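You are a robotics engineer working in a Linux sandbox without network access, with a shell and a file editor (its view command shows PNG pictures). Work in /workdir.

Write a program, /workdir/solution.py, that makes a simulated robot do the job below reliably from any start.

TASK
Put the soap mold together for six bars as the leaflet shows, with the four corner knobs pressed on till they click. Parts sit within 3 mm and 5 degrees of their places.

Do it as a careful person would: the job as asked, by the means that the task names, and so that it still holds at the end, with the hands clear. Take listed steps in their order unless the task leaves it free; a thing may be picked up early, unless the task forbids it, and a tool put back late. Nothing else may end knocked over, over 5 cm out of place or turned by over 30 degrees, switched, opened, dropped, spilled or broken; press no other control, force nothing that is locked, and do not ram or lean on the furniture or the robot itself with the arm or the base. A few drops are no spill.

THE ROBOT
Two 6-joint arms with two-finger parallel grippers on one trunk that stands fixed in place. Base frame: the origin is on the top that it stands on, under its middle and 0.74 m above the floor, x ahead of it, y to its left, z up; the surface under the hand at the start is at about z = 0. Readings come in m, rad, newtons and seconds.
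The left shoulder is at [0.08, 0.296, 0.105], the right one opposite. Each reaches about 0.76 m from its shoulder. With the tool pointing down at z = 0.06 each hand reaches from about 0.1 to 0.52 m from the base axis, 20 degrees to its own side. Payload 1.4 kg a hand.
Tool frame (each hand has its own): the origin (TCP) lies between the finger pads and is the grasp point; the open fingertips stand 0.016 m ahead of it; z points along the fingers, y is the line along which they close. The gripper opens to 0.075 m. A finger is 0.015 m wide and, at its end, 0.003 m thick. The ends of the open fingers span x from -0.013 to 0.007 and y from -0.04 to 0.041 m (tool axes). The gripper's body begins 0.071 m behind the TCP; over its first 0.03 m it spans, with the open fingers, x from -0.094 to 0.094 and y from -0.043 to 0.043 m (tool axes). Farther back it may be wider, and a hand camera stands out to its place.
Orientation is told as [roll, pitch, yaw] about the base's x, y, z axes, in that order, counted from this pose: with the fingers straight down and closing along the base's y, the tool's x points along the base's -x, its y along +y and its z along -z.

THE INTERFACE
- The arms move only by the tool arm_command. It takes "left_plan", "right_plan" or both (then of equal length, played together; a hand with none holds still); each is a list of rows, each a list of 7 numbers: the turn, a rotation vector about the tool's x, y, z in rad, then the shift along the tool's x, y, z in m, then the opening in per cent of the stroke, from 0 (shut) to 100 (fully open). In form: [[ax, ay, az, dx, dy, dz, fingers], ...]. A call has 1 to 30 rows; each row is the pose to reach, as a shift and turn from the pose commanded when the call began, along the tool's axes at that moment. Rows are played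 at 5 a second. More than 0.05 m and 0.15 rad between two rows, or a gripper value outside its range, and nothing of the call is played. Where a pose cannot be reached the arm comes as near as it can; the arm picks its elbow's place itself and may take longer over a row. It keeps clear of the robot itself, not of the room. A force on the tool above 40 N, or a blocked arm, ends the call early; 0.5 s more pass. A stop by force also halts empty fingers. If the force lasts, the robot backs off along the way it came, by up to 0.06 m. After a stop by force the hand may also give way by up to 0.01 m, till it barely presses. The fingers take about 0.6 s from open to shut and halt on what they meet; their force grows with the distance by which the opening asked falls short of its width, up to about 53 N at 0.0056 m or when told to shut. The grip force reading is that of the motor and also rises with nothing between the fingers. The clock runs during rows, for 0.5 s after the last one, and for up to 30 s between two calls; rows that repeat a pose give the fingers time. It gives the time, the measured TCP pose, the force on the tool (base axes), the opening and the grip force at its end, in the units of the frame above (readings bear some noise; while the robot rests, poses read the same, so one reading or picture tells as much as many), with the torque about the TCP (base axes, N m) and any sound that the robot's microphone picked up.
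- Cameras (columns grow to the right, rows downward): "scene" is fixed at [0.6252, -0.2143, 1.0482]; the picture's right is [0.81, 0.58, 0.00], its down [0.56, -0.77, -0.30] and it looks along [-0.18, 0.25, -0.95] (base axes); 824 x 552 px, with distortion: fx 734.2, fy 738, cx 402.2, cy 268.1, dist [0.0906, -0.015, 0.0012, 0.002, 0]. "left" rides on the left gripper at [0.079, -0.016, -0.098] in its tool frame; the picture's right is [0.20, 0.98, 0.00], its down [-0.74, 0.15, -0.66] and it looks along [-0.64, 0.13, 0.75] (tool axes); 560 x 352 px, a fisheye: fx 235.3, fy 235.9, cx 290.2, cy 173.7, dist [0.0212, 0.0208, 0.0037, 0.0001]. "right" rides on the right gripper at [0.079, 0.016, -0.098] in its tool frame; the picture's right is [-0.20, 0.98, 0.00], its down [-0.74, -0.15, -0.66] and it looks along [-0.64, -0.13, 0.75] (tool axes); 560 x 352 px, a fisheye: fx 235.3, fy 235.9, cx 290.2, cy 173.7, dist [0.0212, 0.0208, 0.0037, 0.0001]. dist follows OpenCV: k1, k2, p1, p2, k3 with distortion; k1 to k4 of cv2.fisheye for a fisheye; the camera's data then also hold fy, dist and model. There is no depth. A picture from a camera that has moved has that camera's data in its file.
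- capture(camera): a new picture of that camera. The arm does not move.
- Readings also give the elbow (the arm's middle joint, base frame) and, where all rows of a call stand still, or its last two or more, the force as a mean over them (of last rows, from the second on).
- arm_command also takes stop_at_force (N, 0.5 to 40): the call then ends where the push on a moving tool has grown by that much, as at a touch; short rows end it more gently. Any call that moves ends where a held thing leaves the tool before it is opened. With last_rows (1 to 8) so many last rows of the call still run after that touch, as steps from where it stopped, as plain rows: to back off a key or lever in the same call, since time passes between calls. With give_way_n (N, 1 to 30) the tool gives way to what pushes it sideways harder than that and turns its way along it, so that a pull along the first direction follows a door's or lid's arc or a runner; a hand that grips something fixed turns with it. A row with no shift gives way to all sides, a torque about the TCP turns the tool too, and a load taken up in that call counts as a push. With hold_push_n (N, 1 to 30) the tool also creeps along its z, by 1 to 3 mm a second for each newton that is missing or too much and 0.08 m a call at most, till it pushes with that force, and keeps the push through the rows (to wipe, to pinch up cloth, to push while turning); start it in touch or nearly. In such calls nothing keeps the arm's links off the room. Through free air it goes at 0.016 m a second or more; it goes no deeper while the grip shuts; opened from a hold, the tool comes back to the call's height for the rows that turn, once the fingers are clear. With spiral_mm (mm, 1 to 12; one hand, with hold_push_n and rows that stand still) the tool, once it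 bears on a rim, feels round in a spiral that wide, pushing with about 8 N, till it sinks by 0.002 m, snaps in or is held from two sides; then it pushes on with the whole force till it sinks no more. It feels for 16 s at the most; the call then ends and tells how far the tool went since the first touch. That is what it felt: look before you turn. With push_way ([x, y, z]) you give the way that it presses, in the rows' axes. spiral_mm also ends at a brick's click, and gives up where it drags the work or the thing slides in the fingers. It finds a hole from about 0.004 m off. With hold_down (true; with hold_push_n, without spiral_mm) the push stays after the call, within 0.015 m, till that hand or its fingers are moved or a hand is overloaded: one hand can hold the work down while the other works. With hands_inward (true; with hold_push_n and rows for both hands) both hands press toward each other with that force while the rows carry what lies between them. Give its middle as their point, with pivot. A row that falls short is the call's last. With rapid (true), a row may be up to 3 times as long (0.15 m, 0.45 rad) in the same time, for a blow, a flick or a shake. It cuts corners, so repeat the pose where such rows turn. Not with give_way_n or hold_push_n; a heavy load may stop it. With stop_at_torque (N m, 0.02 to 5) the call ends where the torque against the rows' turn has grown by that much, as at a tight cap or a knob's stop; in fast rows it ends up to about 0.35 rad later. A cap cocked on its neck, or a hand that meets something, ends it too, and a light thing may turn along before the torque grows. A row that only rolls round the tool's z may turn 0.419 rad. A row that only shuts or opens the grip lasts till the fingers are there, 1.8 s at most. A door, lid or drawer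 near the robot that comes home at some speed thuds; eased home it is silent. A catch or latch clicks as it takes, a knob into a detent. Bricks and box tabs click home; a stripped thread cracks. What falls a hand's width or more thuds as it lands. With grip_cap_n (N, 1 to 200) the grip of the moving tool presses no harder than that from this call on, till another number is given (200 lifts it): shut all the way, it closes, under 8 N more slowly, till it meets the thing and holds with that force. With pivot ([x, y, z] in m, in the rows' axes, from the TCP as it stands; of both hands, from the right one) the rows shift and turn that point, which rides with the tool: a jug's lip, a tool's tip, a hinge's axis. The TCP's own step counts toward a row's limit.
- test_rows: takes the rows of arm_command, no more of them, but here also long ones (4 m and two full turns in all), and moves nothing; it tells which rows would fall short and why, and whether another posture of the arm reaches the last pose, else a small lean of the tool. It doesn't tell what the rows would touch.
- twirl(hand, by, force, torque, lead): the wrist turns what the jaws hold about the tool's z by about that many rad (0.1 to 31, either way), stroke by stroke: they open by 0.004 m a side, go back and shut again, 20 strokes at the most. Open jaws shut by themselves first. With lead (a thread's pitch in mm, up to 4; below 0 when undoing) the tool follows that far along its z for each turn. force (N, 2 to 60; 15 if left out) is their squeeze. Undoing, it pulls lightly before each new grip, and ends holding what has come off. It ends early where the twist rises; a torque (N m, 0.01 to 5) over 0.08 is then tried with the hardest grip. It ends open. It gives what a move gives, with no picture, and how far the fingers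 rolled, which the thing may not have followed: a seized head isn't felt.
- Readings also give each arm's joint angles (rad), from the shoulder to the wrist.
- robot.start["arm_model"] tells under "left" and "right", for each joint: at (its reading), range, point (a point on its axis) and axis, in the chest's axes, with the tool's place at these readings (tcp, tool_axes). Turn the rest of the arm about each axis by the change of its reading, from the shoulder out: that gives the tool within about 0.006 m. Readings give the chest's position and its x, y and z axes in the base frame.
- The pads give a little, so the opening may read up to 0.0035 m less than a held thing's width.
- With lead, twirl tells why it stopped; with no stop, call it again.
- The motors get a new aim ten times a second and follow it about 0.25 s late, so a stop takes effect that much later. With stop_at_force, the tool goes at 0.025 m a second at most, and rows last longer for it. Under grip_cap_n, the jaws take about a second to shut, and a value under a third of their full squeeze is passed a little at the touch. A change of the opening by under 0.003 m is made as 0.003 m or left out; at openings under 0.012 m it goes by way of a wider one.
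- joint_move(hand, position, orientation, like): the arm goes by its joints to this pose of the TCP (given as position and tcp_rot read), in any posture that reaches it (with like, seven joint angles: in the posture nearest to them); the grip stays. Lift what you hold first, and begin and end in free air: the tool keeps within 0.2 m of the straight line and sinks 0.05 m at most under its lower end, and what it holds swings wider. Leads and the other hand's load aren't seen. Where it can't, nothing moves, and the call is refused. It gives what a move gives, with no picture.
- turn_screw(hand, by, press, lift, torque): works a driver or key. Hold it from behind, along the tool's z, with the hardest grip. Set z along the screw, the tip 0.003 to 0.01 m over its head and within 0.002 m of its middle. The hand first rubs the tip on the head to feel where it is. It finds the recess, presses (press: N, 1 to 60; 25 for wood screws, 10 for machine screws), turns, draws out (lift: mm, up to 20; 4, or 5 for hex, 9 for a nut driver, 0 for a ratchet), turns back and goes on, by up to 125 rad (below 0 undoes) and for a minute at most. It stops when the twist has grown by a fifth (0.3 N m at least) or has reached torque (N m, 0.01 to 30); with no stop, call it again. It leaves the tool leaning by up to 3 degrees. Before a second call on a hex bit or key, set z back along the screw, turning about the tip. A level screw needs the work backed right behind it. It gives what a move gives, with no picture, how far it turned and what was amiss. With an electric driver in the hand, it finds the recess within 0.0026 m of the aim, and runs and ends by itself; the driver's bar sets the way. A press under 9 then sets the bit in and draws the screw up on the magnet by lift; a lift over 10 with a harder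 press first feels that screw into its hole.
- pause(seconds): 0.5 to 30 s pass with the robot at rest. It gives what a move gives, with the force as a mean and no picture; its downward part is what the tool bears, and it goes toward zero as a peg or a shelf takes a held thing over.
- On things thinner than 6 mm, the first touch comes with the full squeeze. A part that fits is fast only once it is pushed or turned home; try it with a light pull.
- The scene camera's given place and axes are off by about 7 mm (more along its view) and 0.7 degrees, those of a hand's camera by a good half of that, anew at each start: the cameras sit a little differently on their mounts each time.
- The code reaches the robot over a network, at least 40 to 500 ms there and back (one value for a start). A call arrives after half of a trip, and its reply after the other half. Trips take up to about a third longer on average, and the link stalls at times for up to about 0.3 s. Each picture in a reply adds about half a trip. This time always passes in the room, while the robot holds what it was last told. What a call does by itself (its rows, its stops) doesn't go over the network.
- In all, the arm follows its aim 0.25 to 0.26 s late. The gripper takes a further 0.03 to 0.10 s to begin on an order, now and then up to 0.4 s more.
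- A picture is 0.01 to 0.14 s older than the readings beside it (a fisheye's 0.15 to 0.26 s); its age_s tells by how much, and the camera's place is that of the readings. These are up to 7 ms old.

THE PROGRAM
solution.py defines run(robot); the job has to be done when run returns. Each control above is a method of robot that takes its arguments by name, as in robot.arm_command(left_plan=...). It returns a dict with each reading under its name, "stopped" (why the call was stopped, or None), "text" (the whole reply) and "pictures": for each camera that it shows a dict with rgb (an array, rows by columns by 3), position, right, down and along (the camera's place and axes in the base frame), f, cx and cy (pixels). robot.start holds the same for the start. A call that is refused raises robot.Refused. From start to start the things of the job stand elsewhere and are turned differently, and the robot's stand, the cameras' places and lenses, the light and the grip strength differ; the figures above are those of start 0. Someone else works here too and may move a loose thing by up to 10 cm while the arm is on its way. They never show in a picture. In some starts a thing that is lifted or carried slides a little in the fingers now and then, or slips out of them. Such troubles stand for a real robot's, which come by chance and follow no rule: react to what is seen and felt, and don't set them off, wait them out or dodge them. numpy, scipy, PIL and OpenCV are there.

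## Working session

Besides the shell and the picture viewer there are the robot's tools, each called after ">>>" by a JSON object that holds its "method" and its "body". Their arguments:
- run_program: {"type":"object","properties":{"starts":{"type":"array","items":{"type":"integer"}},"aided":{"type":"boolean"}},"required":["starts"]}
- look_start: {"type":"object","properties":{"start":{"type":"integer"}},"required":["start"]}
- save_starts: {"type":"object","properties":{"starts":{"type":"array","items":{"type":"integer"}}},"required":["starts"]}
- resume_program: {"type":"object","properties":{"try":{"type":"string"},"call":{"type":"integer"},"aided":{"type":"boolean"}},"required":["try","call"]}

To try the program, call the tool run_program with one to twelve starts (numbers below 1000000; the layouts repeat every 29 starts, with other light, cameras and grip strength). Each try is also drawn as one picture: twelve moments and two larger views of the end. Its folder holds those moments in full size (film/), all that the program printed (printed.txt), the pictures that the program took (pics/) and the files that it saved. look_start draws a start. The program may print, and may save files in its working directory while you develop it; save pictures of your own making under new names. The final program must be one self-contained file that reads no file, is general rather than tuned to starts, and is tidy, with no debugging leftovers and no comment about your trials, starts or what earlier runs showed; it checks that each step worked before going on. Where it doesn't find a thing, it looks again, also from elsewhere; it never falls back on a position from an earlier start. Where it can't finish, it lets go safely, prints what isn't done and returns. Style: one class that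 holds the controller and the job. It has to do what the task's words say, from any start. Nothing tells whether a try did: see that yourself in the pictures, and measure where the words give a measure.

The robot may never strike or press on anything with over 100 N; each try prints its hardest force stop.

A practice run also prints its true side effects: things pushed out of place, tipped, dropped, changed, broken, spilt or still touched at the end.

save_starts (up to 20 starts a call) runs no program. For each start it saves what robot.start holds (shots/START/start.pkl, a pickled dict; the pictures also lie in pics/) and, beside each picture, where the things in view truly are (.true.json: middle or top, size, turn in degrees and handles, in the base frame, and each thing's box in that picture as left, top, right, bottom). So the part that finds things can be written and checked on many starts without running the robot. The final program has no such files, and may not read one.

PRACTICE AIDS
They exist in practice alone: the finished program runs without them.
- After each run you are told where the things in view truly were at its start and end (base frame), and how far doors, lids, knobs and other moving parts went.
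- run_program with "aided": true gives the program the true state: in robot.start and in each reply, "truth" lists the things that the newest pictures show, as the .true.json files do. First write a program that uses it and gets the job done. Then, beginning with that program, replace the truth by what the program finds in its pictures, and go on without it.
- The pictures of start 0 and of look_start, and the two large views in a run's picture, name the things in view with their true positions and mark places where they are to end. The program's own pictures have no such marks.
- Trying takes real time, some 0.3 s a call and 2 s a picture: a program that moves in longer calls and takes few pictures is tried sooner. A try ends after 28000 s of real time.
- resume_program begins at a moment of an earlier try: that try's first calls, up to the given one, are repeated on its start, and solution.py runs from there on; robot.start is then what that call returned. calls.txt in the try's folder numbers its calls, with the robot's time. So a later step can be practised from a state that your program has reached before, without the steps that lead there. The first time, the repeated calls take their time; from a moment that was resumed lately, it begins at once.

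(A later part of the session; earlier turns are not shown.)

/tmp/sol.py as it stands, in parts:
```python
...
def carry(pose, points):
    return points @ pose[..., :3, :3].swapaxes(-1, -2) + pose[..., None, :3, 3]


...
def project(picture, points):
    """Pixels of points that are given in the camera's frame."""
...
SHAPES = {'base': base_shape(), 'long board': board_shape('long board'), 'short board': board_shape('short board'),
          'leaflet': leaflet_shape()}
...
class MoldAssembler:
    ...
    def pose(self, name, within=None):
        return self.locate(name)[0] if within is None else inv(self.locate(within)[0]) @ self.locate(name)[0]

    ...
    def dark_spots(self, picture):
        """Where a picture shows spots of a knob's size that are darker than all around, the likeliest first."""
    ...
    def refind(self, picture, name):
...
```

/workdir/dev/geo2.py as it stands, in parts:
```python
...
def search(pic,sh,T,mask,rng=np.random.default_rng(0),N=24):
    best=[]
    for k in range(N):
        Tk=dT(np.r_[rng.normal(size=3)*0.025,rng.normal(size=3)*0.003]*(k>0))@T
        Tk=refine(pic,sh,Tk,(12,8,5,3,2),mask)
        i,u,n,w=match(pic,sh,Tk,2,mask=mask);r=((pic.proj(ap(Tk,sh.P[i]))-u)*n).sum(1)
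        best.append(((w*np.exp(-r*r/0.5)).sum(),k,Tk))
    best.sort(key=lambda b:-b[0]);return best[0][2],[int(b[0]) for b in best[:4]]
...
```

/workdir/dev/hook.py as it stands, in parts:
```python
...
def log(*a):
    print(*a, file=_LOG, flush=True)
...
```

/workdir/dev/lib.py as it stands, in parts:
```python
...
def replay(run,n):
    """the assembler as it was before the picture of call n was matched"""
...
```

```bash
cd /workdir && grep -n -v "scene:" runs/032_start337/log.txt | awk -F: '$1>255' | cut -c1-210 | grep -v "test_rows" | head -330
```

```text
256:  #289 t=554 left camera: long_board=0.75/325
257:> survey #294 t=566 []
262:   at base [ 0.398 -0.196] 118 | long board [0.79  0.087] -3 | short board [0.207 0.086] -8 knobs 4
263:> fit_knob #297 t=575 []
264:> inspect #297 t=575 ['knob 3']
265:  #299 t=584 right camera: base=0.67/187 long_wall_0=0.74/28 short_wall_0=0.88/55 long_board=0.85/38 short_board=0.72/380
266:     rests 0/8:-16 88/15:-17 88/15:-18 88/15:-16 88/15:-16 88/15:-14 88/15:-19 32/15:-17
267:  #299 t=584 right camera: knob_3=0.00/83
268:> inspect #299 t=584 ['knob 1']
269:  #301 t=589 right camera: base=0.65/58 short_board=0.72/345
270:     rests 0/8:6 88/15:3 88/15:4 88/15:-3 88/15:-5 88/15:2 88/15:3 0/18:4 88/25:-4 88/25:-1 88/25:-3 88/25:-12 88/25:-1 88/25:1 32/15:22
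271:  #301 t=589 right camera: knob_1=0.79/101
272:     face 0.98 47.070095 [ 0.08 -0.04  1.  ]
273:   knob plan knob 1 0 None [0.081 0.088 0.015] [-0.567  0.079  0.82 ]
274:!! mishap the left hand cannot reach its goal
275:    r = f(self, *a, **k)    ~~~~~~~~~~~^^^^^^^^^^^^^^^^^^^^^^^^^^
276:> withdraw #303 t=599 ['left']
277:> withdraw #303 t=599 ['right']
278:> survey #303 t=599 []
283:   at base [ 0.398 -0.196] 118 | long board [0.79  0.087] -3 | short board [0.207 0.086] -8 knobs 4
284:> fit_knob #304 t=599 []
285:> inspect #304 t=599 ['knob 0']
286:  #307 t=610 right camera: short_board=0.64/366
287:     rests 0/8:7 88/15:7 88/15:3 88/15:1 88/15:4 88/15:-1 88/15:5 0/18:-1 88/25:-3 88/25:3 88/25:-4 88/25:-1 88/25:2 88/25:-2 32/15:22
288:  #307 t=610 right camera: knob_0=0.74/116
289:   knob plan knob 0 0 None [0.173 0.222 0.015] [0.06  0.441 0.896]
290:   #310 arm_command None ["left hand out of reach, approached as far as the arm can: row 14 (row 14: the arm would meet the robot's body; short by 0.007 m and 0.035 rad)"]
291:  #311 t=625 left camera: knob_0=0.87/121 base=0.73/103 long_board=0.86/145 short_board=0.78/449
292:     face 0.98 42.349545 [-0.45  0.38  0.81]
293:> reach_for #311 t=625 ['left', 'knob 0', 0.037, 0.05]
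294:   #313 arm_command None ["left hand out of reach, approached as far as the arm can: row 1 (row 1: the arm would meet the robot's body; short by 0.007 m and 0.052 rad)"]
295:  #314 t=628 left camera: knob_0=0.88/121 base=0.73/102 long_board=0.87/166 short_board=0.79/484
296:  #316 t=631 left camera: knob_0=0.86/132
297:     reach miss [-0.6  0.1  0.3]
298:> lay_down #320 t=638 ['left', 'knob 0']
299:> survey #326 t=650 []
304:   at base [ 0.399 -0.196] 118 | long board [0.791 0.086] -3 | short board [0.208 0.085] -8 knobs 4
305:> fit_knob #328 t=655 []
306:> inspect #328 t=655 ['knob 1']
307:  #331 t=669 right camera: base=0.63/163 long_wall_1=0.75/63 long_divider_2=0.80/33 cross_divider_2=0.67/26 cross_divider_3=0.73/25 long_board=0.78/92 short_board=0.89/45
308:     rests 0/8:-5 88/15:-0 88/15:0 88/15:-3 88/15:2 88/15:-8 88/15:-8
309:  #331 t=669 right camera: knob_1=0.49/132
310:     face 0.86 59.62236 [-0.7   0.48 -0.53]
311:   knob plan knob 1 0 None [-0.1   -0.084  0.015] [ 0.022 -0.996 -0.091]
312:  look failed ('knob 1',)
313:!! mishap the knob 1 is not where it was expected
314:                           ~~~~~~~~~^^^^^^^^^^^^^^^^^^^^^^^           ~~~~~~~~~~^^^^^^^^^^^^^^^^^^^^^^^^^^^
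315:> withdraw #335 t=675 ['left']
316:> withdraw #335 t=675 ['right']
317:> survey #341 t=684 []
322:   at base [ 0.399 -0.196] 118 | long board [0.791 0.087] -3 | short board [0.208 0.085] -8 knobs 4
323:> fit_knob #344 t=694 []
324:> inspect #344 t=694 ['knob 1']
325:  #347 t=705 right camera: short_board=0.66/225
326:     rests 0/8:-5 88/15:-7 88/15:-6 88/15:-12 88/15:-6 88/15:-7 88/15:-3
327:  #347 t=705 right camera: knob_1=0.33/119
328:> inspect #347 t=705 ['knob 2']
329:  #352 t=726 left camera: base=0.69/104 short_board=0.77/510
330:     rests 0/8:-3 88/15:-5 88/15:-5 88/15:-3 88/15:-4 88/15:-4 88/15:-4
331:  #352 t=726 left camera: knob_2=0.04/22
332:> inspect #352 t=726 ['knob 3']
333:  #356 t=745 right camera: base=0.73/178 long_wall_1=0.80/27 long_divider_2=0.75/26 short_wall_0=0.88/68 cross_divider_2=0.74/35 cross_divider_3=0.71/49 long_board=0.83/43 short_board=0.81/230
334:     rests 0/8:-10 88/15:-12 88/15:-13 88/15:-9 88/15:-11 88/15:-14 88/15:-13 32/15:-13
335:  #356 t=745 right camera: knob_3=0.12/79
336:> inspect #356 t=745 ['knob 0']
337:  #359 t=754 right camera: short_board=0.76/442
338:     rests 0/8:3 88/15:2 88/15:-6 88/15:5 88/15:3 88/15:12 88/15:12 0/18:4 88/25:-3 88/25:-4 88/25:5 88/25:0 88/25:6 88/25:7 32/15:29
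339:  #359 t=754 right camera: knob_0=0.82/123
340:     face 0.97 53.558113 [-0.66  0.51  0.56]
341:   knob plan knob 0 0 None [0.082 0.089 0.015] [-0.501  0.082  0.862]
342:  #363 t=776 left camera: knob_0=0.90/122 short_board=0.80/366
343:     face 0.99 68.324295 [-0.5   0.02  0.86]
344:> reach_for #363 t=776 ['left', 'knob 0', 0.046, 0.05]
345:  #365 t=778 left camera: knob_0=0.91/122 short_board=0.78/364
346:  #367 t=780 left camera: knob_0=0.88/133
347:     reach miss [-0.5  0.1 -0.5]
348:> lay_down #371 t=787 ['left', 'knob 0']
349:   #372 arm_command None ["left hand out of reach, approached as far as the arm can: row 14 (row 14: the arm would meet the robot's body; short by 0.001 m and 0.07 rad)"]
350:!! mishap the left arm was stopped: it cannot go there
351:    ~~~~~~~~~~~^^^^^^^^^^^^^^^^^^^^^^^^^^^^^^^^^^^^^^^^^^^^^^^^^^^^^^^^^^^^^^    ~~~~~~~~~^^^^^^^^^^^^^^^^^^^^^^^^^^^^^^^^^^^^^^^^^
352:> withdraw #374 t=791 ['left']
353:> withdraw #377 t=796 ['right']
354:> survey #377 t=796 []
359:   at base [ 0.399 -0.197] 118 | long board [0.791 0.086] -3 | short board [0.208 0.085] -8 knobs 4
360:> lay_down #381 t=805 ['left', 'knob 0']
361:> survey #387 t=822 []
366:   at base [ 0.399 -0.197] 118 | long board [0.791 0.086] -3 | short board [0.208 0.085] -8 knobs 4
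367:> fit_knob #390 t=831 []
368:> inspect #390 t=831 ['knob 1']
369:> inspect #390 t=831 ['knob 2']
370:  #393 t=843 right camera: short_board=0.70/282
371:     rests 0/8:-1 88/15:-7 88/15:-6 88/15:-5 88/15:-6 88/15:-9 88/15:-9 0/18:-5 88/25:-13 88/25:-14 88/25:-10 88/25:-9 88/25:-14 88/25:-14 32/15:1 32/15:-4
372:  #393 t=843 right camera: knob_2=0.40/65
373:> inspect #393 t=843 ['knob 0']
374:  #396 t=853 right camera: short_board=0.73/97
375:     rests 0/8:-7 88/15:-7 88/15:-7 88/15:-7 88/15:-3 88/15:-4 88/15:-6
376:  #396 t=853 right camera: knob_0=0.43/121
377:> inspect #396 t=853 ['knob 3']
378:  #399 t=867 right camera: short_board=0.75/160
379:     rests 0/8:-10 88/15:-8 88/15:-9 88/15:-12 88/15:-9 88/15:-10 88/15:-10
380:  #399 t=867 right camera: knob_3=0.22/115
381:> survey #399 t=867 []
386:   at base [ 0.399 -0.197] 118 | long board [0.791 0.085] -3 | short board [0.208 0.085] -8 knobs 4
387:> inspect #402 t=877 ['knob 1']
388:> inspect #402 t=877 ['knob 2']
389:  #404 t=884 right camera: short_board=0.79/521
390:     rests 0/8:0 88/15:0 88/15:-0 88/15:-3 88/15:-2 88/15:-3 88/15:-4 0/18:-2 88/25:-2 88/25:-1 88/25:-4 88/25:-3 88/25:-5 88/25:-5 32/15:-4 32/15:-0
391:  #404 t=884 right camera: knob_2=0.44/57
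392:> inspect #404 t=884 ['knob 3']
393:  #408 t=903 left camera: base=0.70/31 short_board=0.82/480
394:     rests 0/8:0 88/15:0 88/15:-6 88/15:-6 88/15:-3 88/15:-8 88/15:-5
395:  #408 t=903 left camera: knob_3=0.43/54
396:> inspect #408 t=903 ['knob 0']
397:  #413 t=936 right camera: base=0.66/156 long_wall_1=0.68/61 long_divider_2=0.78/33 cross_divider_2=0.65/26 cross_divider_3=0.80/25 long_board=0.80/96 short_board=0.92/45
398:     rests 0/8:-1 88/15:-2 88/15:-1 88/15:-2 88/15:-1 88/15:-3 88/15:-5
399:  #413 t=936 right camera: knob_0=0.36/128
400:  #417 t=953 left camera: base=0.69/121 long_board=0.77/95 short_board=0.82/327 leaflet=0.37/111
401:> inspect #417 t=953 ['knob 1']
402:  #420 t=963 right camera: base=0.69/330 long_wall_0=0.74/50 long_wall_1=0.83/35 long_divider_2=0.82/66 short_wall_0=0.85/75 cross_divider_3=0.80/76 long_board=0.77/30 short_board=0.74/447
403:     rests 0/19:4 88/25:31 88/25:30 88/25:9 88/25:14 88/25:3 88/25:0
404:  #420 t=963 right camera: knob_1=0.92/117
405:     face 0.7 36.24476 [-0.75 -0.36 -0.56]
406:   knob plan knob 1 0 None [ 0.267 -0.006  0.025] [0.975 0.21  0.075]
407:  #423 t=974 left camera: knob_1=0.81/97 base=0.83/261 long_wall_0=0.87/52 long_wall_1=0.85/69 long_divider_2=0.85/45 short_wall_0=0.93/78 short_wall_1=0.65/26 cross_divider_2=0.86/79 cross_divider_3=0.88/1
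408:> reach_for #423 t=974 ['left', 'knob 1', 0.046, 0.05]
409:  #425 t=977 left camera: knob_1=0.80/96 base=0.79/344 long_wall_0=0.84/54 long_wall_1=0.86/73 long_divider_2=0.84/45 short_wall_0=0.94/92 short_wall_1=0.63/26 cross_divider_2=0.87/79 cross_divider_3=0.88/1
410:  #427 t=979 left camera: knob_1=0.88/108
411:     reach miss [-0.4 -1.1 -0.1]
412:> lay_down #431 t=986 ['left', 'knob 1']
413:> survey #437 t=1001 []
418:   at base [ 0.398 -0.197] 118 | long board [0.791 0.085] -3 | short board [0.208 0.085] -8 knobs 4
419:> fit_knob #440 t=1008 []
420:> inspect #440 t=1008 ['knob 0']
421:  #442 t=1016 right camera: short_board=0.77/481
422:     rests 0/18:22 88/25:4 88/25:-2 88/25:0 88/25:14 88/25:11 88/25:0
423:  #442 t=1016 right camera: knob_0=0.87/87
424:     face 0.96 52.090714 [ 0.08 -0.65  0.75]
425:   knob plan knob 0 0.25 right [0.116 0.037 0.019] [-0.001  0.001  1.   ]
426:> reach_for #442 t=1016 ['right', 'knob 0', 0.046, 0.05]
427:  #444 t=1020 right camera: knob_0=0.83/92 short_board=0.78/508
428:  #446 t=1022 right camera: knob_0=0.85/109
429:     reach miss [0.3 0.5 1. ]
430:> put_on #450 t=1029 ['right', 'knob 0']
431:  #453 t=1037 right camera: base=0.71/268 long_wall_0=0.87/125 long_wall_1=0.89/122 long_divider_2=0.82/170 short_wall_0=0.85/40 short_wall_1=0.81/33 cross_divider_2=0.78/105 cross_divider_3=0.88/94
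432:  #456 t=1040 right camera: base=0.69/276 long_wall_0=0.87/101 long_wall_1=0.86/145 long_divider_2=0.78/176 cross_divider_2=0.74/115 cross_divider_3=0.86/109
433:   aligned [ 0.3 -0.1 -0.1 -0.4  1.9 12.6]
434:   down 0 [ 0.2 -0.1  0.1  0.2  0.4  3.2]
435:   #463 arm_command None ['heard: snap']
436:   pressed 16 True [ 0.2 -0.8  0.   0.7  0.4 -3.5] [0.0, 0.5, 13.7]
437:  #467 t=1057 right camera: knob_0=0.92/131 base=0.71/218 long_wall_0=0.80/127 long_wall_1=0.84/99 long_divider_2=0.81/169 short_wall_0=0.82/28 short_wall_1=0.89/30 cross_divider_2=0.86/117 cross_divider_3=
438:   end knob 0 [ 0.3 -0.2 -0.  -0.2  0.1 -0.2]
439:> survey #467 t=1057 []
444:   at base [ 0.398 -0.197] 118 | long board [0.791 0.085] -3 | short board [0.208 0.085] -8 knobs 3
445:> fit_knob #469 t=1061 []
446:> inspect #469 t=1061 ['knob 2']
447:  #471 t=1069 right camera: base=0.66/185 long_wall_0=0.79/30 short_wall_0=0.89/56 long_board=0.83/40 short_board=0.73/381
448:     rests 0/8:-17 88/15:-18 88/15:-19 88/15:-20 88/15:-18 88/15:-15 88/15:-20
449:  #471 t=1069 right camera: knob_2=0.00/83
450:> inspect #471 t=1069 ['knob 1']
451:  #474 t=1083 right camera: base=0.68/162 long_wall_1=0.75/55 long_divider_2=0.68/29
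452:     rests 0/8:-4 88/15:-9 88/15:-8 88/15:-7 88/15:1 88/15:-6 88/15:-8
453:  #474 t=1083 right camera: knob_1=0.43/123
454:> inspect #474 t=1083 ['knob 3']
455:  #477 t=1097 right camera: short_board=0.70/206
456:     rests 0/8:-8 88/15:-4 88/15:-9 88/15:-8 88/15:-7 88/15:-8 88/15:-11
457:  #477 t=1097 right camera: knob_3=0.30/116
458:> survey #477 t=1097 []
463:   at base [ 0.398 -0.197] 118 | long board [0.791 0.085] -3 | short board [0.208 0.085] -8 knobs 2
464:> inspect #480 t=1108 ['knob 1']
465:  #483 t=1119 right camera: short_board=0.72/249
466:     rests 0/8:-2 88/15:-8 88/15:-9 88/15:-8 88/15:-6 88/15:-8 88/15:-9 0/18:-6 88/25:-16 88/25:-12 88/25:-9 88/25:-8 88/25:-14 88/25:-17 32/15:-1 32/15:-6
467:  #483 t=1119 right camera: knob_1=0.47/40
468:   knob plan knob 1 0 None [ 0.058 -0.008  0.015] [-0.573  0.104  0.813]
469:!! mishap no hand gets at the knob 1
470:    r = f(self, *a, **k)                 ~~~~~~~~~~~~~~~^^^^^^
471:> withdraw #485 t=1119 ['left']
472:> withdraw #485 t=1119 ['right']
473:> survey #488 t=1127 []
478:   at base [ 0.398 -0.197] 118 | long board [0.791 0.085] -3 | short board [0.208 0.085] -8 knobs 3
479:> fit_knob #491 t=1137 []
480:> inspect #491 t=1137 ['knob 2']
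481:  #494 t=1154 left camera: base=0.70/31 short_board=0.82/490
482:     rests 0/8:1 88/15:1 88/15:-6 88/15:-6 88/15:-3 88/15:-9 88/15:-6
483:  #494 t=1154 left camera: knob_2=0.59/53
484:   knob plan knob 2 0 None [0.038 0.218 0.015] [0.999 0.012 0.04 ]
485:!! mishap no hand gets at the knob 2
486:    r = f(self, *a, **k)                 ~~~~~~~~~~~~~~~^^^^^^
487:> withdraw #496 t=1154 ['left']
563:> withdraw #574 t=1169 ['right']
564:> survey #574 t=1169 []
569:   at base [ 0.398 -0.197] 118 | long board [0.791 0.085] -3 | short board [0.208 0.085] -8 knobs 3
570:> fit_knob #577 t=1187 []
571:> inspect #577 t=1187 ['knob 2']
572:  #579 t=1195 right camera: base=0.76/184 long_wall_1=0.83/30 long_divider_2=0.89/27 short_wall_0=0.84/68 cross_divider_2=0.73/39 cross_divider_3=0.74/60 long_board=0.83/47 short_board=0.85/204
573:     rests 0/8:-20 88/15:-18 88/15:-17 88/15:-13 88/15:-17 88/15:-18 88/15:-18
574:  #579 t=1195 right camera: knob_2=0.00/77
575:> inspect #579 t=1195 ['knob 1']
576:  #582 t=1212 right camera: base=0.66/169 long_wall_1=0.74/56 long_divider_2=0.65/29
577:     rests 0/8:-7 88/15:-6 88/15:-8 88/15:-9 88/15:-4 88/15:-6 88/15:-9
578:  #582 t=1212 right camera: knob_1=0.33/122
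579:> inspect #582 t=1212 ['knob 3']
580:  #587 t=1243 left camera: short_board=0.79/459
581:     rests 0/8:0 88/15:-3 88/15:-6 88/15:-3 88/15:3 88/15:-4 88/15:-4
582:  #587 t=1243 left camera: knob_3=0.62/44
583:   knob plan knob 3 0 None [0.045 0.214 0.015] [0.035 0.999 0.015]
584:!! mishap no hand gets at the knob 3
585:    r = f(self, *a, **k)                 ~~~~~~~~~~~~~~~^^^^^^
586:> withdraw #589 t=1243 ['left']
662:> withdraw #667 t=1258 ['right']
663:> survey #667 t=1258 []
668:   at base [ 0.398 -0.197] 118 | long board [0.791 0.084] -3 | short board [0.208 0.084] -8 knobs 3
669:> fit_knob #670 t=1273 []
670:> inspect #670 t=1273 ['knob 1']
671:  #673 t=1284 right camera: short_board=0.65/229
672:     rests 0/8:0 88/15:-2 88/15:-3 88/15:-7 88/15:-5 88/15:-7 88/15:-5
673:  #673 t=1284 right camera: knob_1=0.37/110
674:> inspect #673 t=1284 ['knob 2']
675:  #675 t=1290 right camera: short_board=0.72/287
676:     rests 0/8:-2 88/15:-8 88/15:-11 88/15:-7 88/15:-8 88/15:-8 88/15:-11 0/18:0 88/25:-9 88/25:-3 88/25:-7 88/25:-8 88/25:-10 88/25:-8 32/15:-2 32/15:-6
677:  #675 t=1290 right camera: knob_2=0.41/71
678:> inspect #675 t=1290 ['knob 3']
679:  #678 t=1301 right camera: short_board=0.73/105
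680:     rests 0/8:-5 88/15:-8 88/15:-8 88/15:-6 88/15:-4 88/15:-7 88/15:-7
681:  #678 t=1301 right camera: knob_3=0.30/116
682:> survey #678 t=1301 []
687:   at base [ 0.398 -0.197] 118 | long board [0.791 0.084] -3 | short board [0.208 0.084] -8 knobs 3
688:> inspect #681 t=1315 ['knob 1']
689:> inspect #681 t=1315 ['knob 3']
690:  #683 t=1323 right camera: base=0.84/84 long_board=0.77/230 short_board=0.76/439
691:     rests 0/8:-15 88/15:-12 88/15:-19 88/15:-17 88/15:-15 88/15:-17 88/15:-13
692:  #683 t=1323 right camera: knob_3=0.28/83
693:> inspect #683 t=1323 ['knob 2']
694:  #687 t=1341 right camera: base=0.64/171 long_wall_1=0.80/55 long_divider_2=0.72/29
695:     rests 0/8:-5 88/15:-11 88/15:-6 88/15:-7 88/15:1 88/15:-5 88/15:-9
696:  #687 t=1341 right camera: knob_2=0.41/129
697:  #691 t=1359 left camera: base=0.74/108 long_board=0.78/90 short_board=0.83/321 leaflet=0.36/112
698:> inspect #691 t=1359 ['knob 2']
699:  #693 t=1363 left camera: base=0.71/151 short_wall_0=0.82/40 cross_divider_3=0.76/27 long_board=0.85/181 short_board=0.79/308
700:     rests 0/19:30 88/25:1 88/25:2 88/25:7 88/25:5 88/25:15 88/25:14
701:  #693 t=1363 left camera: knob_2=0.87/117
702:     face 1.0 53.29836 [-0.42  0.52  0.75]
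703:   knob plan knob 2 0.24 right [ 0.22  -0.005  0.019] [ 0.002 -0.002  1.   ]
704:> reach_for #693 t=1363 ['right', 'knob 2', 0.046, 0.05]
705:  #696 t=1374 right camera: knob_2=0.88/128 base=0.69/278 long_wall_0=0.72/34 long_wall_1=0.87/71 long_divider_2=0.68/48 short_wall_0=0.87/55 cross_divider_2=0.68/45 cross_divider_3=0.70/62 short_board=0.74
706:  #698 t=1377 right camera: knob_2=0.90/139
707:     reach miss [-0.1 -1.1 -1.5]
708:> put_on #704 t=1386 ['right', 'knob 2']
709:  #706 t=1391 right camera: base=0.73/374 long_wall_0=0.73/39 long_wall_1=0.73/141 long_divider_2=0.65/82 short_wall_1=0.79/37 cross_divider_2=0.88/83 cross_divider_3=0.90/53
710:  #709 t=1395 right camera: base=0.74/374 long_wall_0=0.70/27 long_wall_1=0.73/144 long_divider_2=0.73/68 short_wall_1=0.84/35 cross_divider_2=0.86/73 cross_divider_3=0.90/42
711:   aligned [ 0.  -0.1 -0.  -0.1 -0.3 13.8]
712:   down 0 [-0.  -0.  -0.  -1.2 -0.5  5.5]
713:   down 0 [-0.  -0.  -0.1 -0.6 -0.3  2.1]
714:   #717 arm_command None ['heard: snap']
715:   pressed 16 True [-0.1  0.6  0.  -1.9 -0.7 -0.9] [-0.7, 0.0, 13.6]
716:  #721 t=1412 right camera: knob_2=0.87/130 base=0.77/390 long_wall_0=0.79/38 long_wall_1=0.73/128 long_divider_2=0.75/94 short_wall_0=0.77/41 short_wall_1=0.77/38 cross_divider_2=0.90/74 cross_divider_3=0.
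717:   end knob 2 [-0.4 -0.3 -0.  -0.4 -0.1 -0.6]
718:> survey #721 t=1412 []
723:   at base [ 0.398 -0.198] 118 | long board [0.791 0.084] -3 | short board [0.208 0.084] -8 knobs 2
724:> fit_knob #723 t=1418 []
725:> inspect #723 t=1418 ['knob 3']
726:  #725 t=1426 right camera: base=0.67/187 long_wall_0=0.71/27 short_wall_0=0.90/52 long_board=0.83/43 short_board=0.73/379
727:     rests 0/8:-20 88/15:-19 88/15:-19 88/15:-20 88/15:-17 88/15:-14 88/15:-20
728:  #725 t=1426 right camera: knob_3=0.00/81
729:> inspect #725 t=1426 ['knob 1']
730:  #728 t=1440 right camera: base=0.65/158 long_wall_1=0.81/53
731:     rests 0/8:-4 88/15:-10 88/15:-4 88/15:-9 88/15:-4 88/15:-7 88/15:-11
732:  #728 t=1440 right camera: knob_1=0.35/128
733:> survey #728 t=1440 []
738:   at base [ 0.398 -0.198] 118 | long board [0.791 0.084] -3 | short board [0.208 0.084] -8 knobs 2
739:> inspect #731 t=1454 ['knob 1']
740:  #733 t=1461 right camera: long_board=0.78/180 short_board=0.75/400
741:     rests 0/18:35 88/25:-4 88/25:6 88/25:14 88/25:10 88/25:-1 88/25:-7
742:  #733 t=1461 right camera: knob_1=0.90/130
743:     face 0.98 51.10059 [-0.28 -0.55  0.79]
744:   knob plan knob 1 0.25 right [0.186 0.053 0.019] [-0.001 -0.002  1.   ]
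745:> reach_for #733 t=1461 ['right', 'knob 1', 0.046, 0.05]
746:  #735 t=1464 right camera: knob_1=0.90/130 base=0.69/40 long_board=0.80/179 short_board=0.74/388
747:  #737 t=1466 right camera: knob_1=0.92/140
748:     reach miss [0.6 0.8 0.5]
749:> put_on #741 t=1474 ['right', 'knob 1']
750:  #743 t=1479 right camera: base=0.73/229 long_wall_0=0.77/118 long_divider_2=0.88/133 short_wall_0=0.81/70 short_wall_1=0.75/61 cross_divider_2=0.81/147 cross_divider_3=0.87/124
751:  #746 t=1482 right camera: base=0.75/229 long_wall_0=0.73/118 long_divider_2=0.88/138 short_wall_0=0.77/79 short_wall_1=0.86/47 cross_divider_2=0.79/136 cross_divider_3=0.84/142
752:   aligned [-0.1  0.2  0.1  0.2  0.3 12.6]
753:   down 0 [ 0.2  0.1 -0.1 -0.5 -0.7  0.1]
754:   #755 arm_command None ['heard: snap']
755:   pressed 24 True [ 0.1  1.  -0.  -2.2  0.  -4.9] [-1.1, -0.9, 21.9]
756:  #759 t=1502 right camera: knob_1=0.92/129 base=0.73/176 long_wall_0=0.79/108 long_divider_2=0.90/134 short_wall_0=0.84/57 short_wall_1=0.78/61 cross_divider_2=0.83/136 cross_divider_3=0.86/113
757:   end knob 1 [ 0.1 -0.6 -0.  -0.1 -0.  -0.3]
758:> survey #759 t=1502 []
763:   at base [ 0.398 -0.198] 118 | long board [0.791 0.084] -3 | short board [0.208 0.084] -8 knobs 1
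764:> fit_knob #761 t=1508 []
765:> inspect #761 t=1508 ['knob 3']
766:  #765 t=1528 right camera: base=0.68/143 long_wall_1=0.76/54
767:     rests 0/8:-6 88/15:-8 88/15:-6 88/15:-8 88/15:-5 88/15:-8 88/15:-12
768:  #765 t=1528 right camera: knob_3=0.36/124
769:> survey #765 t=1528 []
774:   at base [ 0.398 -0.198] 118 | long board [0.791 0.084] -3 | short board [0.208 0.084] -8 knobs 1
775:> inspect #769 t=1551 ['knob 3']
776:  #771 t=1558 right camera: base=0.62/155 short_wall_0=0.89/52 long_board=0.84/43 short_board=0.73/375
777:     rests 0/8:-16 88/15:-18 88/15:-18 88/15:-17 88/15:-15 88/15:-14 88/15:-19
778:  #771 t=1558 right camera: knob_3=0.00/82
779:  #774 t=1569 left camera: base=0.70/95 long_board=0.81/88 short_board=0.84/326 leaflet=0.38/111
780:> inspect #774 t=1569 ['knob 3']
781:  #777 t=1578 right camera: base=0.61/176 short_wall_0=0.87/65 long_board=0.75/120 short_board=0.75/423
782:     rests 0/19:36 88/25:-2 88/25:12 88/25:15 88/25:6 88/25:-1 88/25:6
783:  #777 t=1578 right camera: knob_3=0.92/128
784:     face 0.98 57.191616 [-0.39 -0.5   0.77]
785:   knob plan knob 3 0.25 right [0.239 0.025 0.019] [-0.002 -0.002  1.   ]
786:> reach_for #777 t=1578 ['right', 'knob 3', 0.046, 0.05]
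787:  #779 t=1581 right camera: knob_3=0.92/128 base=0.59/149 short_wall_0=0.87/50 long_board=0.75/172 short_board=0.77/427
788:  #781 t=1583 right camera: knob_3=0.91/139
789:     reach miss [-0.5 -0.7 -1.1]
790:> put_on #786 t=1591 ['right', 'knob 3']
791:  #788 t=1597 right camera: base=0.71/115 long_wall_0=0.81/157 long_divider_2=0.93/57 short_wall_1=0.90/75 cross_divider_2=0.85/69 cross_divider_3=0.91/39
792:  #791 t=1600 right camera: base=0.74/119 long_wall_0=0.82/162 long_divider_2=0.92/76 short_wall_1=0.89/90 cross_divider_2=0.86/80 cross_divider_3=0.80/61
793:   aligned [-0.1 -0.1  0.1 -0.7 -0.3 13.5]
794:   down 0 [-0.1 -0.1  0.1 -0.2 -0.5  2.6]
795:   #798 arm_command None ['heard: snap']
796:   pressed 16 True [-0.2  0.5  0.1 -0.8  0.3 -3.1] [0.9, 0.4, 15.1]
797:  #802 t=1617 right camera: knob_3=0.94/114 base=0.79/86 long_wall_0=0.83/136 long_divider_2=0.87/41 short_wall_1=0.81/58 cross_divider_2=0.82/55 cross_divider_3=0.93/29
798:   end knob 3 [-0.  -0.  -0.   0.3 -0.  -0.9]
799:> survey #802 t=1617 []
804:   at base [ 0.398 -0.198] 118 | long board [0.791 0.084] -3 | short board [0.208 0.084] -8 knobs 0
805:rss 386 calls 804 clock 1622.8 cpu 225.428129839
```

```bash
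cd /workdir/dev && cat > k13.py <<'EOF'
from lib import *
run=sys.argv[1];ims=[]
for n in map(int,sys.argv[2:]):
    m,pic,names=replay(run,n)
    for nm in SHAPES: m.refind(pic,nm)
    m.tried=[];m.setbacks=0
    P=m.dark_spots(pic);print(n,P[:,:2].round(3).tolist())
    im=cv2.resize(np.uint8(pic.rgb[:,:,::-1]),None,fx=1.5,fy=1.5,interpolation=cv2.INTER_CUBIC)
    for k,u in enumerate(project(pic,carry(inv(m.pose(pic.camera)),P))):
        cv2.circle(im,tuple(np.int32(u*1.5)),22,(0,0,255),1);cv2.putText(im,str(k),tuple(np.int32(u*1.5+20)),0,0.6,(0,0,255),2)
    ims.append(im)
cv2.imwrite('m.png',np.vstack(ims))
EOF
export OMP_NUM_THREADS=1 OPENBLAS_NUM_THREADS=1; python3 k13.py 032_start337 297; grep -n "   at base\|^> " ../runs/032_start337/log.txt | head -24 | cut -c1-150;  grep -n "   at base\|^> " ../runs/032_start336/log.txt | head -24 | cut -c1-150
```

```text
297 [[0.04, 0.204], [0.08, 0.208]]
3:> survey #6 t=11 []
8:   at base [0.506 0.042] 69 | long board [0.789 0.099] -2 | short board [0.226 0.103] -0 knobs 4
9:> tow_base #7 t=11 []
10:> reach_for #7 t=11 ['right', 'base', 0.05, 0.05]
15:> survey #20 t=50 []
20:   at base [ 0.393 -0.192] 118 | long board [0.787 0.097] -2 | short board [0.204 0.091] -8 knobs 4
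21:> pull_board #22 t=55 ['left']
22:> reach_for #22 t=55 ['left', 'long divider 2', 0.04, 0.035]
42:> survey #46 t=102 []
47:   at base [ 0.393 -0.192] 118 | long board [0.645 0.099] -3 | short board [0.205 0.091] -8 knobs 4
48:> fit_plate #48 t=106 ['left', 'long wall 1', 0.034]
49:> reach_for #48 t=106 ['left', 'long wall 1', 0.034, 0.055]
54:> insert #59 t=126 ['left', 'long wall 1']
76:> survey #85 t=176 []
81:   at base [ 0.395 -0.192] 118 | long board [0.646 0.099] -4 | short board [0.206 0.091] -9 knobs 4
82:> fit_plate #88 t=185 ['left', 'long wall 0', 0.034]
83:> reach_for #88 t=185 ['left', 'long wall 0', 0.034, 0.055]
88:> insert #99 t=204 ['left', 'long wall 0']
104:> survey #118 t=232 []
109:   at base [ 0.396 -0.193] 118 | long board [0.646 0.098] -4 | short board [0.207 0.091] -9 knobs 4
110:> fit_plate #121 t=241 ['right', 'short wall 0', 0.034]
111:> reach_for #121 t=241 ['right', 'short wall 0', 0.034, 0.055]
116:> insert #132 t=261 ['right', 'short wall 0']
130:> survey #149 t=290 []
3:> survey #6 t=11 []
8:   at base [0.503 0.063] 90 | long board [0.746 0.102] -2 | short board [0.226 0.075] 5 knobs 4
9:> tow_base #7 t=11 []
10:> reach_for #7 t=11 ['right', 'base', 0.05, 0.05]
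15:> survey #19 t=48 []
20:   at base [ 0.431 -0.206] 125 | long board [0.751 0.106] -2 | short board [0.213 0.07 ] -2 knobs 4
21:> pull_board #21 t=52 ['left']
22:> reach_for #21 t=52 ['left', 'long divider 2', 0.04, 0.035]
39:> survey #41 t=88 []
44:   at base [ 0.43  -0.205] 126 | long board [0.633 0.096] -3 | short board [0.209 0.07 ] -1 knobs 4
45:> fit_plate #43 t=93 ['left', 'long wall 1', 0.034]
46:> reach_for #43 t=93 ['left', 'long wall 1', 0.034, 0.055]
51:> insert #56 t=112 ['left', 'long wall 1']
71:> survey #82 t=159 []
76:   at base [ 0.431 -0.207] 126 | long board [0.634 0.094] -3 | short board [0.21  0.068] -1 knobs 4
77:> fit_plate #85 t=168 ['left', 'long wall 0', 0.034]
78:> reach_for #85 t=168 ['left', 'long wall 0', 0.034, 0.055]
83:> insert #99 t=190 ['left', 'long wall 0']
105:> survey #126 t=241 []
110:   at base [ 0.431 -0.206] 126 | long board [0.634 0.094] -3 | short board [0.21  0.068] -1 knobs 4
111:> fit_plate #129 t=249 ['right', 'short wall 0', 0.034]
112:> reach_for #129 t=249 ['right', 'short wall 0', 0.034, 0.055]
117:> insert #140 t=267 ['right', 'short wall 0']
132:> survey #158 t=293 []
```

View /workdir/dev/m.png

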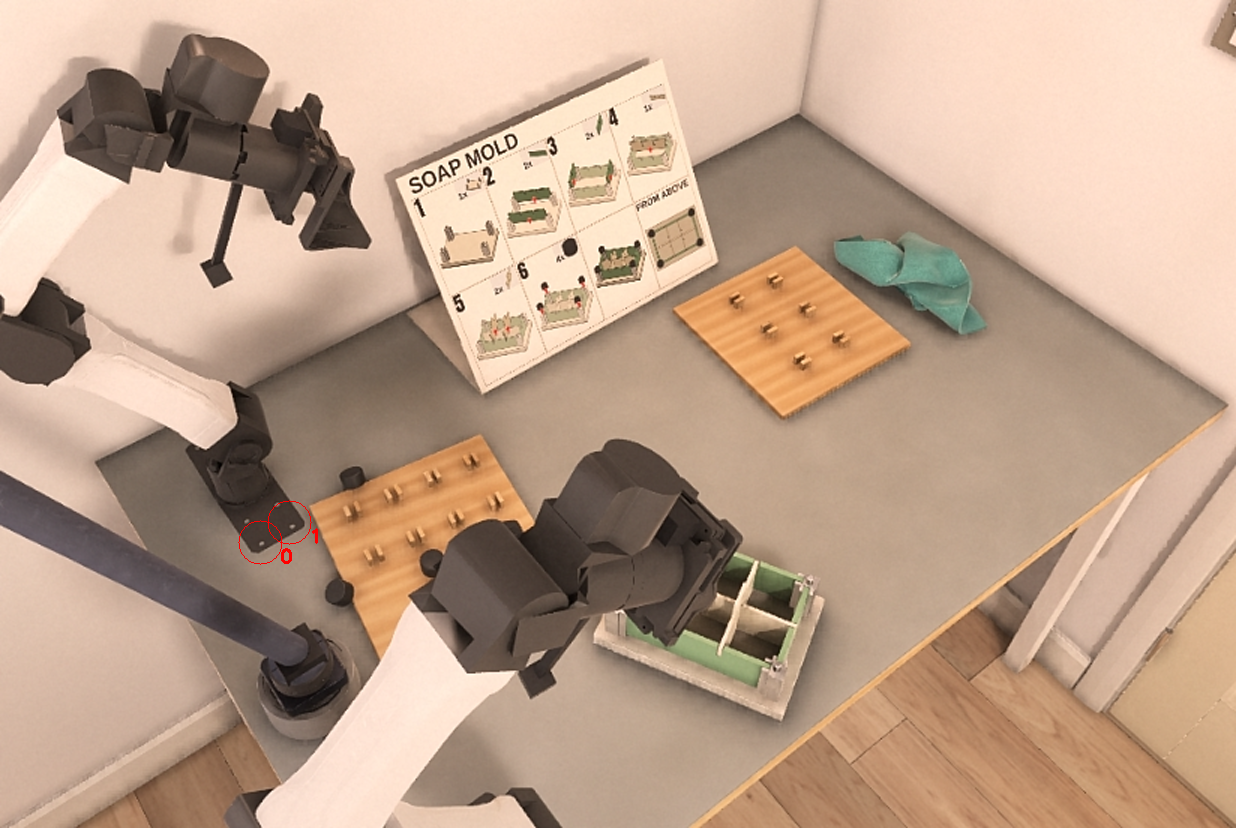

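```bash
cd /workdir && python3 - <<'EOF'
import glob,re
rows=[]
for f in sorted(glob.glob('runs/0[23]*/log.txt')):
    L=open(f).read().split('\n')
    for i,l in enumerate(L):
        if l.startswith('     rests'):
            best=max(int(x.split(':')[1]) for x in l.split()[1:]) if len(l.split())>1 else None
            g=re.search(r'knob_\d=([\d.]+)/(\d+)',L[i+1])
            if g and float(g.group(1))>0.45 and best<22: rows.append((best,g.group(1),g.group(2),f[5:-8],[x[:70] for x in L[i+2:i+7] if 'plan' in x or '!!' in x or 'reach_for' in x]))
for r in sorted(rows): print(r)
EOF
for f in runs/03[12]*/log.txt; do echo "$(dirname $f | cut -c6-) $(grep -m2 '   at base' $f | sed 's/.*short board//' | tr '\n' ' ') | $(grep -m1 'tow plan' $f) | $(grep -m2 '   at base' $f | tail -1 | cut -c1-34)"; done
```

```text
(-1, '0.47', '40', '032_start337', ['   knob plan knob 1 0 None [ 0.058 -0.008  0.015] [-0.573  0.104  0.81', '!! mishap no hand gets at the knob 1'])
(1, '0.46', '121', '031_start292', ['   knob plan knob 0 0 None [0.329 0.365 0.025] [0.001 0.997 0.075]', '!! mishap the knob 0 is not where it was expected'])
(1, '0.59', '53', '032_start337', ['   knob plan knob 2 0 None [0.038 0.218 0.015] [0.999 0.012 0.04 ]', '!! mishap no hand gets at the knob 2'])
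(2, '0.49', '132', '032_start337', ['   knob plan knob 1 0 None [-0.1   -0.084  0.015] [ 0.022 -0.996 -0.09', '!! mishap the knob 1 is not where it was expected'])
(2, '0.63', '99', '024_start122', ['   knob plan knob 3 0 None [ 0.119 -0.293  0.015] [-0.119  0.992 -0.03', '!! mishap no hand gets at the knob 3'])
(2, '0.64', '98', '024_start122', ['   knob plan knob 3 0 None [ 0.12  -0.293  0.015] [-0.123  0.992 -0.03', '!! mishap no hand gets at the knob 3'])
(3, '0.62', '44', '032_start337', ['   knob plan knob 3 0 None [0.045 0.214 0.015] [0.035 0.999 0.015]', '!! mishap no hand gets at the knob 3'])
(6, '0.57', '99', '024_start122', ['   knob plan knob 3 0 None [ 0.129 -0.295  0.015] [-0.105  0.993 -0.04', '!! mishap no hand gets at the knob 3'])
(6, '0.65', '106', '021_start21', ['   knob plan knob 3 0 None [0.115 0.222 0.015] [-0.417  0.257  0.872]', "> reach_for #437 t=887 ['left', 'knob 3', 0.046, 0.05]"])
(8, '0.52', '90', '021_start21', ['   knob plan knob 3 0 None [0.116 0.222 0.009] [ 0. -0.  1.]', "> reach_for #415 t=840 ['left', 'knob 3', 0.046, 0.05]"])
(8, '0.53', '99', '024_start122', ['   knob plan knob 3 0 None [ 0.131 -0.295  0.015] [0.998 0.031 0.053]', '!! mishap no hand gets at the knob 3'])
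(11, '0.63', '78', '032_start340', ['   knob plan knob 3 0 None [0.121 0.223 0.015] [0.5   0.866 0.019]', '!! mishap no hand gets at the knob 3'])
(12, '0.67', '82', '032_start340', ['   knob plan knob 3 0 None [0.116 0.222 0.018] [-0.001 -0.001  1.   ]', "> reach_for #444 t=912 ['left', 'knob 3', 0.046, 0.05]"])
(15, '0.63', '110', '032_start340', ['   knob plan knob 2 0 None [0.098 0.023 0.015] [-0.473  0.046  0.88 ]', "> reach_for #375 t=754 ['left', 'knob 2', 0.046, 0.05]"])
(15, '0.69', '101', '024_start137', ['   knob plan knob 3 0 None [0.119 0.22  0.015] [-0.416  0.221  0.882]', "> reach_for #461 t=863 ['left', 'knob 3', 0.046, 0.05]"])
(15, '0.69', '87', '024_start136', ['   knob plan knob 3 0 None [0.119 0.217 0.019] [ 0.001 -0.001  1.   ]', "> reach_for #442 t=967 ['right', 'knob 3', 0.046, 0.05]"])
(15, '0.71', '113', '032_start332', ['   knob plan knob 1 0 None [0.093 0.08  0.015] [ 0.984 -0.163 -0.066]', "> reach_for #313 t=634 ['right', 'knob 1', 0.046, 0.05]"])
(15, '0.74', '84', '032_start332', ['   knob plan knob 1 0 None [0.095 0.08  0.015] [-0.974  0.225  0.033]', "> reach_for #421 t=836 ['left', 'knob 1', 0.037, 0.05]"])
(16, '0.67', '115', '021_start7', ['   knob plan knob 2 0 None [0.129 0.219 0.015] [0.054 0.422 0.905]', "> reach_for #394 t=756 ['right', 'knob 2', 0.046, 0.05]"])
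(17, '0.70', '116', '028_start123', ['   knob plan knob 0 0 None [0.13  0.218 0.016] [-0.097  0.546  0.832]', "> reach_for #393 t=808 ['right', 'knob 0', 0.046, 0.05]"])
(18, '0.71', '113', '032_start326', ['   knob plan knob 1 0 None [0.128 0.219 0.015] [-0.093  0.54   0.836]', "> reach_for #401 t=848 ['right', 'knob 1', 0.037, 0.05]"])
(18, '0.72', '111', '032_start332', ['   knob plan knob 1 0 None [0.095 0.08  0.015] [ 0.969 -0.246  0.003]', "> reach_for #367 t=732 ['right', 'knob 1', 0.046, 0.05]"])
(18, '0.77', '106', '032_start336', ['   knob plan knob 3 0 None [0.355 0.123 0.015] [ 0.945 -0.318  0.082]', "> reach_for #430 t=795 ['right', 'knob 3', 0.037, 0.05]"])
(19, '0.67', '128', '021_start10', ['   knob plan knob 1 0 None [0.098 0.002 0.015] [-0.497 -0.032  0.867]', "> reach_for #336 t=626 ['right', 'knob 1', 0.046, 0.05]"])
(19, '0.71', '113', '032_start343', ['   knob plan knob 2 0 None [0.094 0.175 0.015] [-0.482 -0.013  0.876]', "> reach_for #420 t=862 ['left', 'knob 2', 0.037, 0.05]"])
(19, '0.74', '107', '031_start303', ['   knob plan knob 3 0 None [0.092 0.077 0.015] [ 0.978 -0.207  0.013]', "> reach_for #479 t=1045 ['right', 'knob 3', 0.046, 0.05]"])
(20, '0.70', '114', '021_start24', ['   knob plan knob 2 0 None [0.1   0.175 0.015] [-0.521  0.006  0.854]', "> reach_for #413 t=935 ['right', 'knob 2', 0.046, 0.05]"])
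(20, '0.73', '116', '024_start123', ['   knob plan knob 0 0 None [0.13  0.218 0.015] [-0.088  0.558  0.825]', "> reach_for #391 t=806 ['right', 'knob 0', 0.046, 0.05]"])
(20, '0.77', '103', '031_start303', ['   knob plan knob 3 0 None [0.093 0.081 0.015] [-0.965  0.257  0.05 ]', "> reach_for #389 t=844 ['left', 'knob 3', 0.046, 0.05]"])
(21, '0.73', '111', '021_start28', ['   knob plan knob 0 0 None [0.165 0.222 0.015] [-0.005  0.503  0.864]', "> reach_for #470 t=1067 ['right', 'knob 0', 0.046, 0.05]"])
(21, '0.75', '108', '031_start304', ['   knob plan knob 1 0 None [0.098 0.002 0.015] [-0.497 -0.009  0.868]', "> reach_for #500 t=954 ['left', 'knob 1', 0.046, 0.05]"])
(21, '0.82', '105', '031_start303', ['   knob plan knob 3 0 None [0.094 0.081 0.015] [-0.974  0.219  0.056]', "> reach_for #448 t=979 ['left', 'knob 3', 0.037, 0.05]"])
(21, '0.89', '116', '024_start122', ['   knob plan knob 1 0 None [0.104 0.034 0.015] [-0.509  0.006  0.86 ]', "> reach_for #345 t=753 ['right', 'knob 1', 0.046, 0.05]"])
031_start290  [0.229 0.092] -4 knobs 4  [0.227 0.09 ] -4 knobs 4  |    tow plan [ 0.452 -0.186] 111 from [ 0.541 -0.007] 85 |    at base [ 0.428 -0.176] 134 | l
031_start292  [0.39  0.485] -89 knobs 4  [0.39  0.484] -89 knobs 4  |    tow plan [0.328 0.18 ] 10 from [0.319 0.212] -1 |    at base [0.307 0.188] 12 | long
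031_start293  [0.224 0.099] -0 knobs 4  [0.214 0.095] -3 knobs 4  |    tow plan [ 0.449 -0.173] -26 from [0.483 0.032] 6 |    at base [ 0.416 -0.197] -4 | lo
031_start295  [0.21  0.082] 11 knobs 4  [0.208 0.08 ] 11 knobs 4  |    tow plan [ 0.476 -0.145] -41 from [0.504 0.05 ] 20 |    at base [ 0.482 -0.137] -43 | l
031_start299  [0.215 0.102] 0 knobs 4  [0.208 0.096] -4 knobs 4  |    tow plan [ 0.433 -0.164] 119 from [0.488 0.011] 68 |    at base [ 0.412 -0.145] 126 | l
031_start301  [0.22  0.078] 0 knobs 4  [0.221 0.08 ] -0 knobs 4  |    tow plan [ 0.452 -0.18 ] 100 from [0.451 0.072] 101 |    at base [ 0.449 -0.173] 104 | l
031_start302  [0.212 0.087] 1 knobs 4  [0.214 0.088] 0 knobs 4  |    tow plan [ 0.438 -0.209] 113 from [ 0.477 -0.006] 120 |    at base [ 0.441 -0.206] 121 | l
031_start303  [0.224 0.095] 0 knobs 4  [0.221 0.093] -1 knobs 4  |    tow plan [ 0.43  -0.205] 89 from [0.481 0.01 ] 74 |    at base [ 0.42  -0.182] 96 | lo
031_start304  [0.214 0.097] 0 knobs 4  [0.214 0.097] 0 knobs 4  |    tow plan [ 0.425 -0.19 ] 98 from [0.508 0.006] 93 |    at base [ 0.41  -0.191] 105 | l
031_start306  [0.219 0.089] -0 knobs 4  [0.218 0.09 ] -0 knobs 4  |    tow plan [ 0.43  -0.129] 117 from [0.511 0.076] 178 |    at base [ 0.462 -0.099] 115 | l
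032_start322  [0.215 0.086] 0 knobs 4  [0.215 0.088] 0 knobs 4  |    tow plan [ 0.441 -0.183] -26 from [0.478 0.024] 7 |    at base [ 0.438 -0.186] -21 | l
032_start326  [0.209 0.092] -1 knobs 4  [0.212 0.095] -1 knobs 4  |    tow plan [ 0.455 -0.184] 124 from [0.503 0.025] 176 |    at base [ 0.469 -0.168] 115 | l
032_start331  [0.219 0.091] -0 knobs 4  [0.219 0.091] -1 knobs 4  |    tow plan [ 0.443 -0.207] 113 from [ 0.48  -0.006] 120 |    at base [ 0.435 -0.203] 120 | l
032_start332  [0.23  0.086] 0 knobs 4  [0.23  0.084] -0 knobs 4  |    tow plan [ 0.471 -0.18 ] 116 from [0.486 0.   ] 74 |    at base [ 0.455 -0.151] 125 | l
032_start336  [0.226 0.075] 5 knobs 4  [0.213 0.07 ] -2 knobs 4  |    tow plan [ 0.466 -0.198] 112 from [0.506 0.065] 90 |    at base [ 0.431 -0.206] 125 | l
032_start337  [0.226 0.103] -0 knobs 4  [0.204 0.091] -8 knobs 4  |    tow plan [ 0.435 -0.199] 101 from [0.505 0.04 ] 69 |    at base [ 0.393 -0.192] 118 | l
032_start338  [0.225 0.087] -0 knobs 4  [0.228 0.084] -0 knobs 4  |    tow plan [ 0.441 -0.131] 117 from [0.51  0.084] 170 |    at base [ 0.474 -0.095] 119 | l
032_start340  [0.231 0.093] 2 knobs 4  [0.223 0.089] -1 knobs 4  |    tow plan [ 0.44  -0.182] 103 from [0.49  0.063] 58 |    at base [ 0.432 -0.161] 111 | l
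032_start341  [0.391 0.478] -90 knobs 4  [0.389 0.48 ] -90 knobs 4  |  |    at base [0.328 0.22 ] 20 | long
032_start342  [0.214 0.092] -0 knobs 4  [0.217 0.093] 0 knobs 4  |    tow plan [ 0.465 -0.176] 145 from [0.486 0.102] 167 |    at base [ 0.469 -0.067] 143 | l
032_start343  [0.217 0.1  ] -0 knobs 4  [0.217 0.101] -1 knobs 4  |    tow plan [ 0.43  -0.196] 138 from [0.491 0.056] 165 |    at base [ 0.388 -0.213] 159 | l
032_start344  [0.399 0.471] -90 knobs 4  [0.397 0.472] -90 knobs 4  |    tow plan [0.383 0.19 ] 110 from [0.428 0.216] 89 |    at base [0.387 0.19 ] 114 | lon
```

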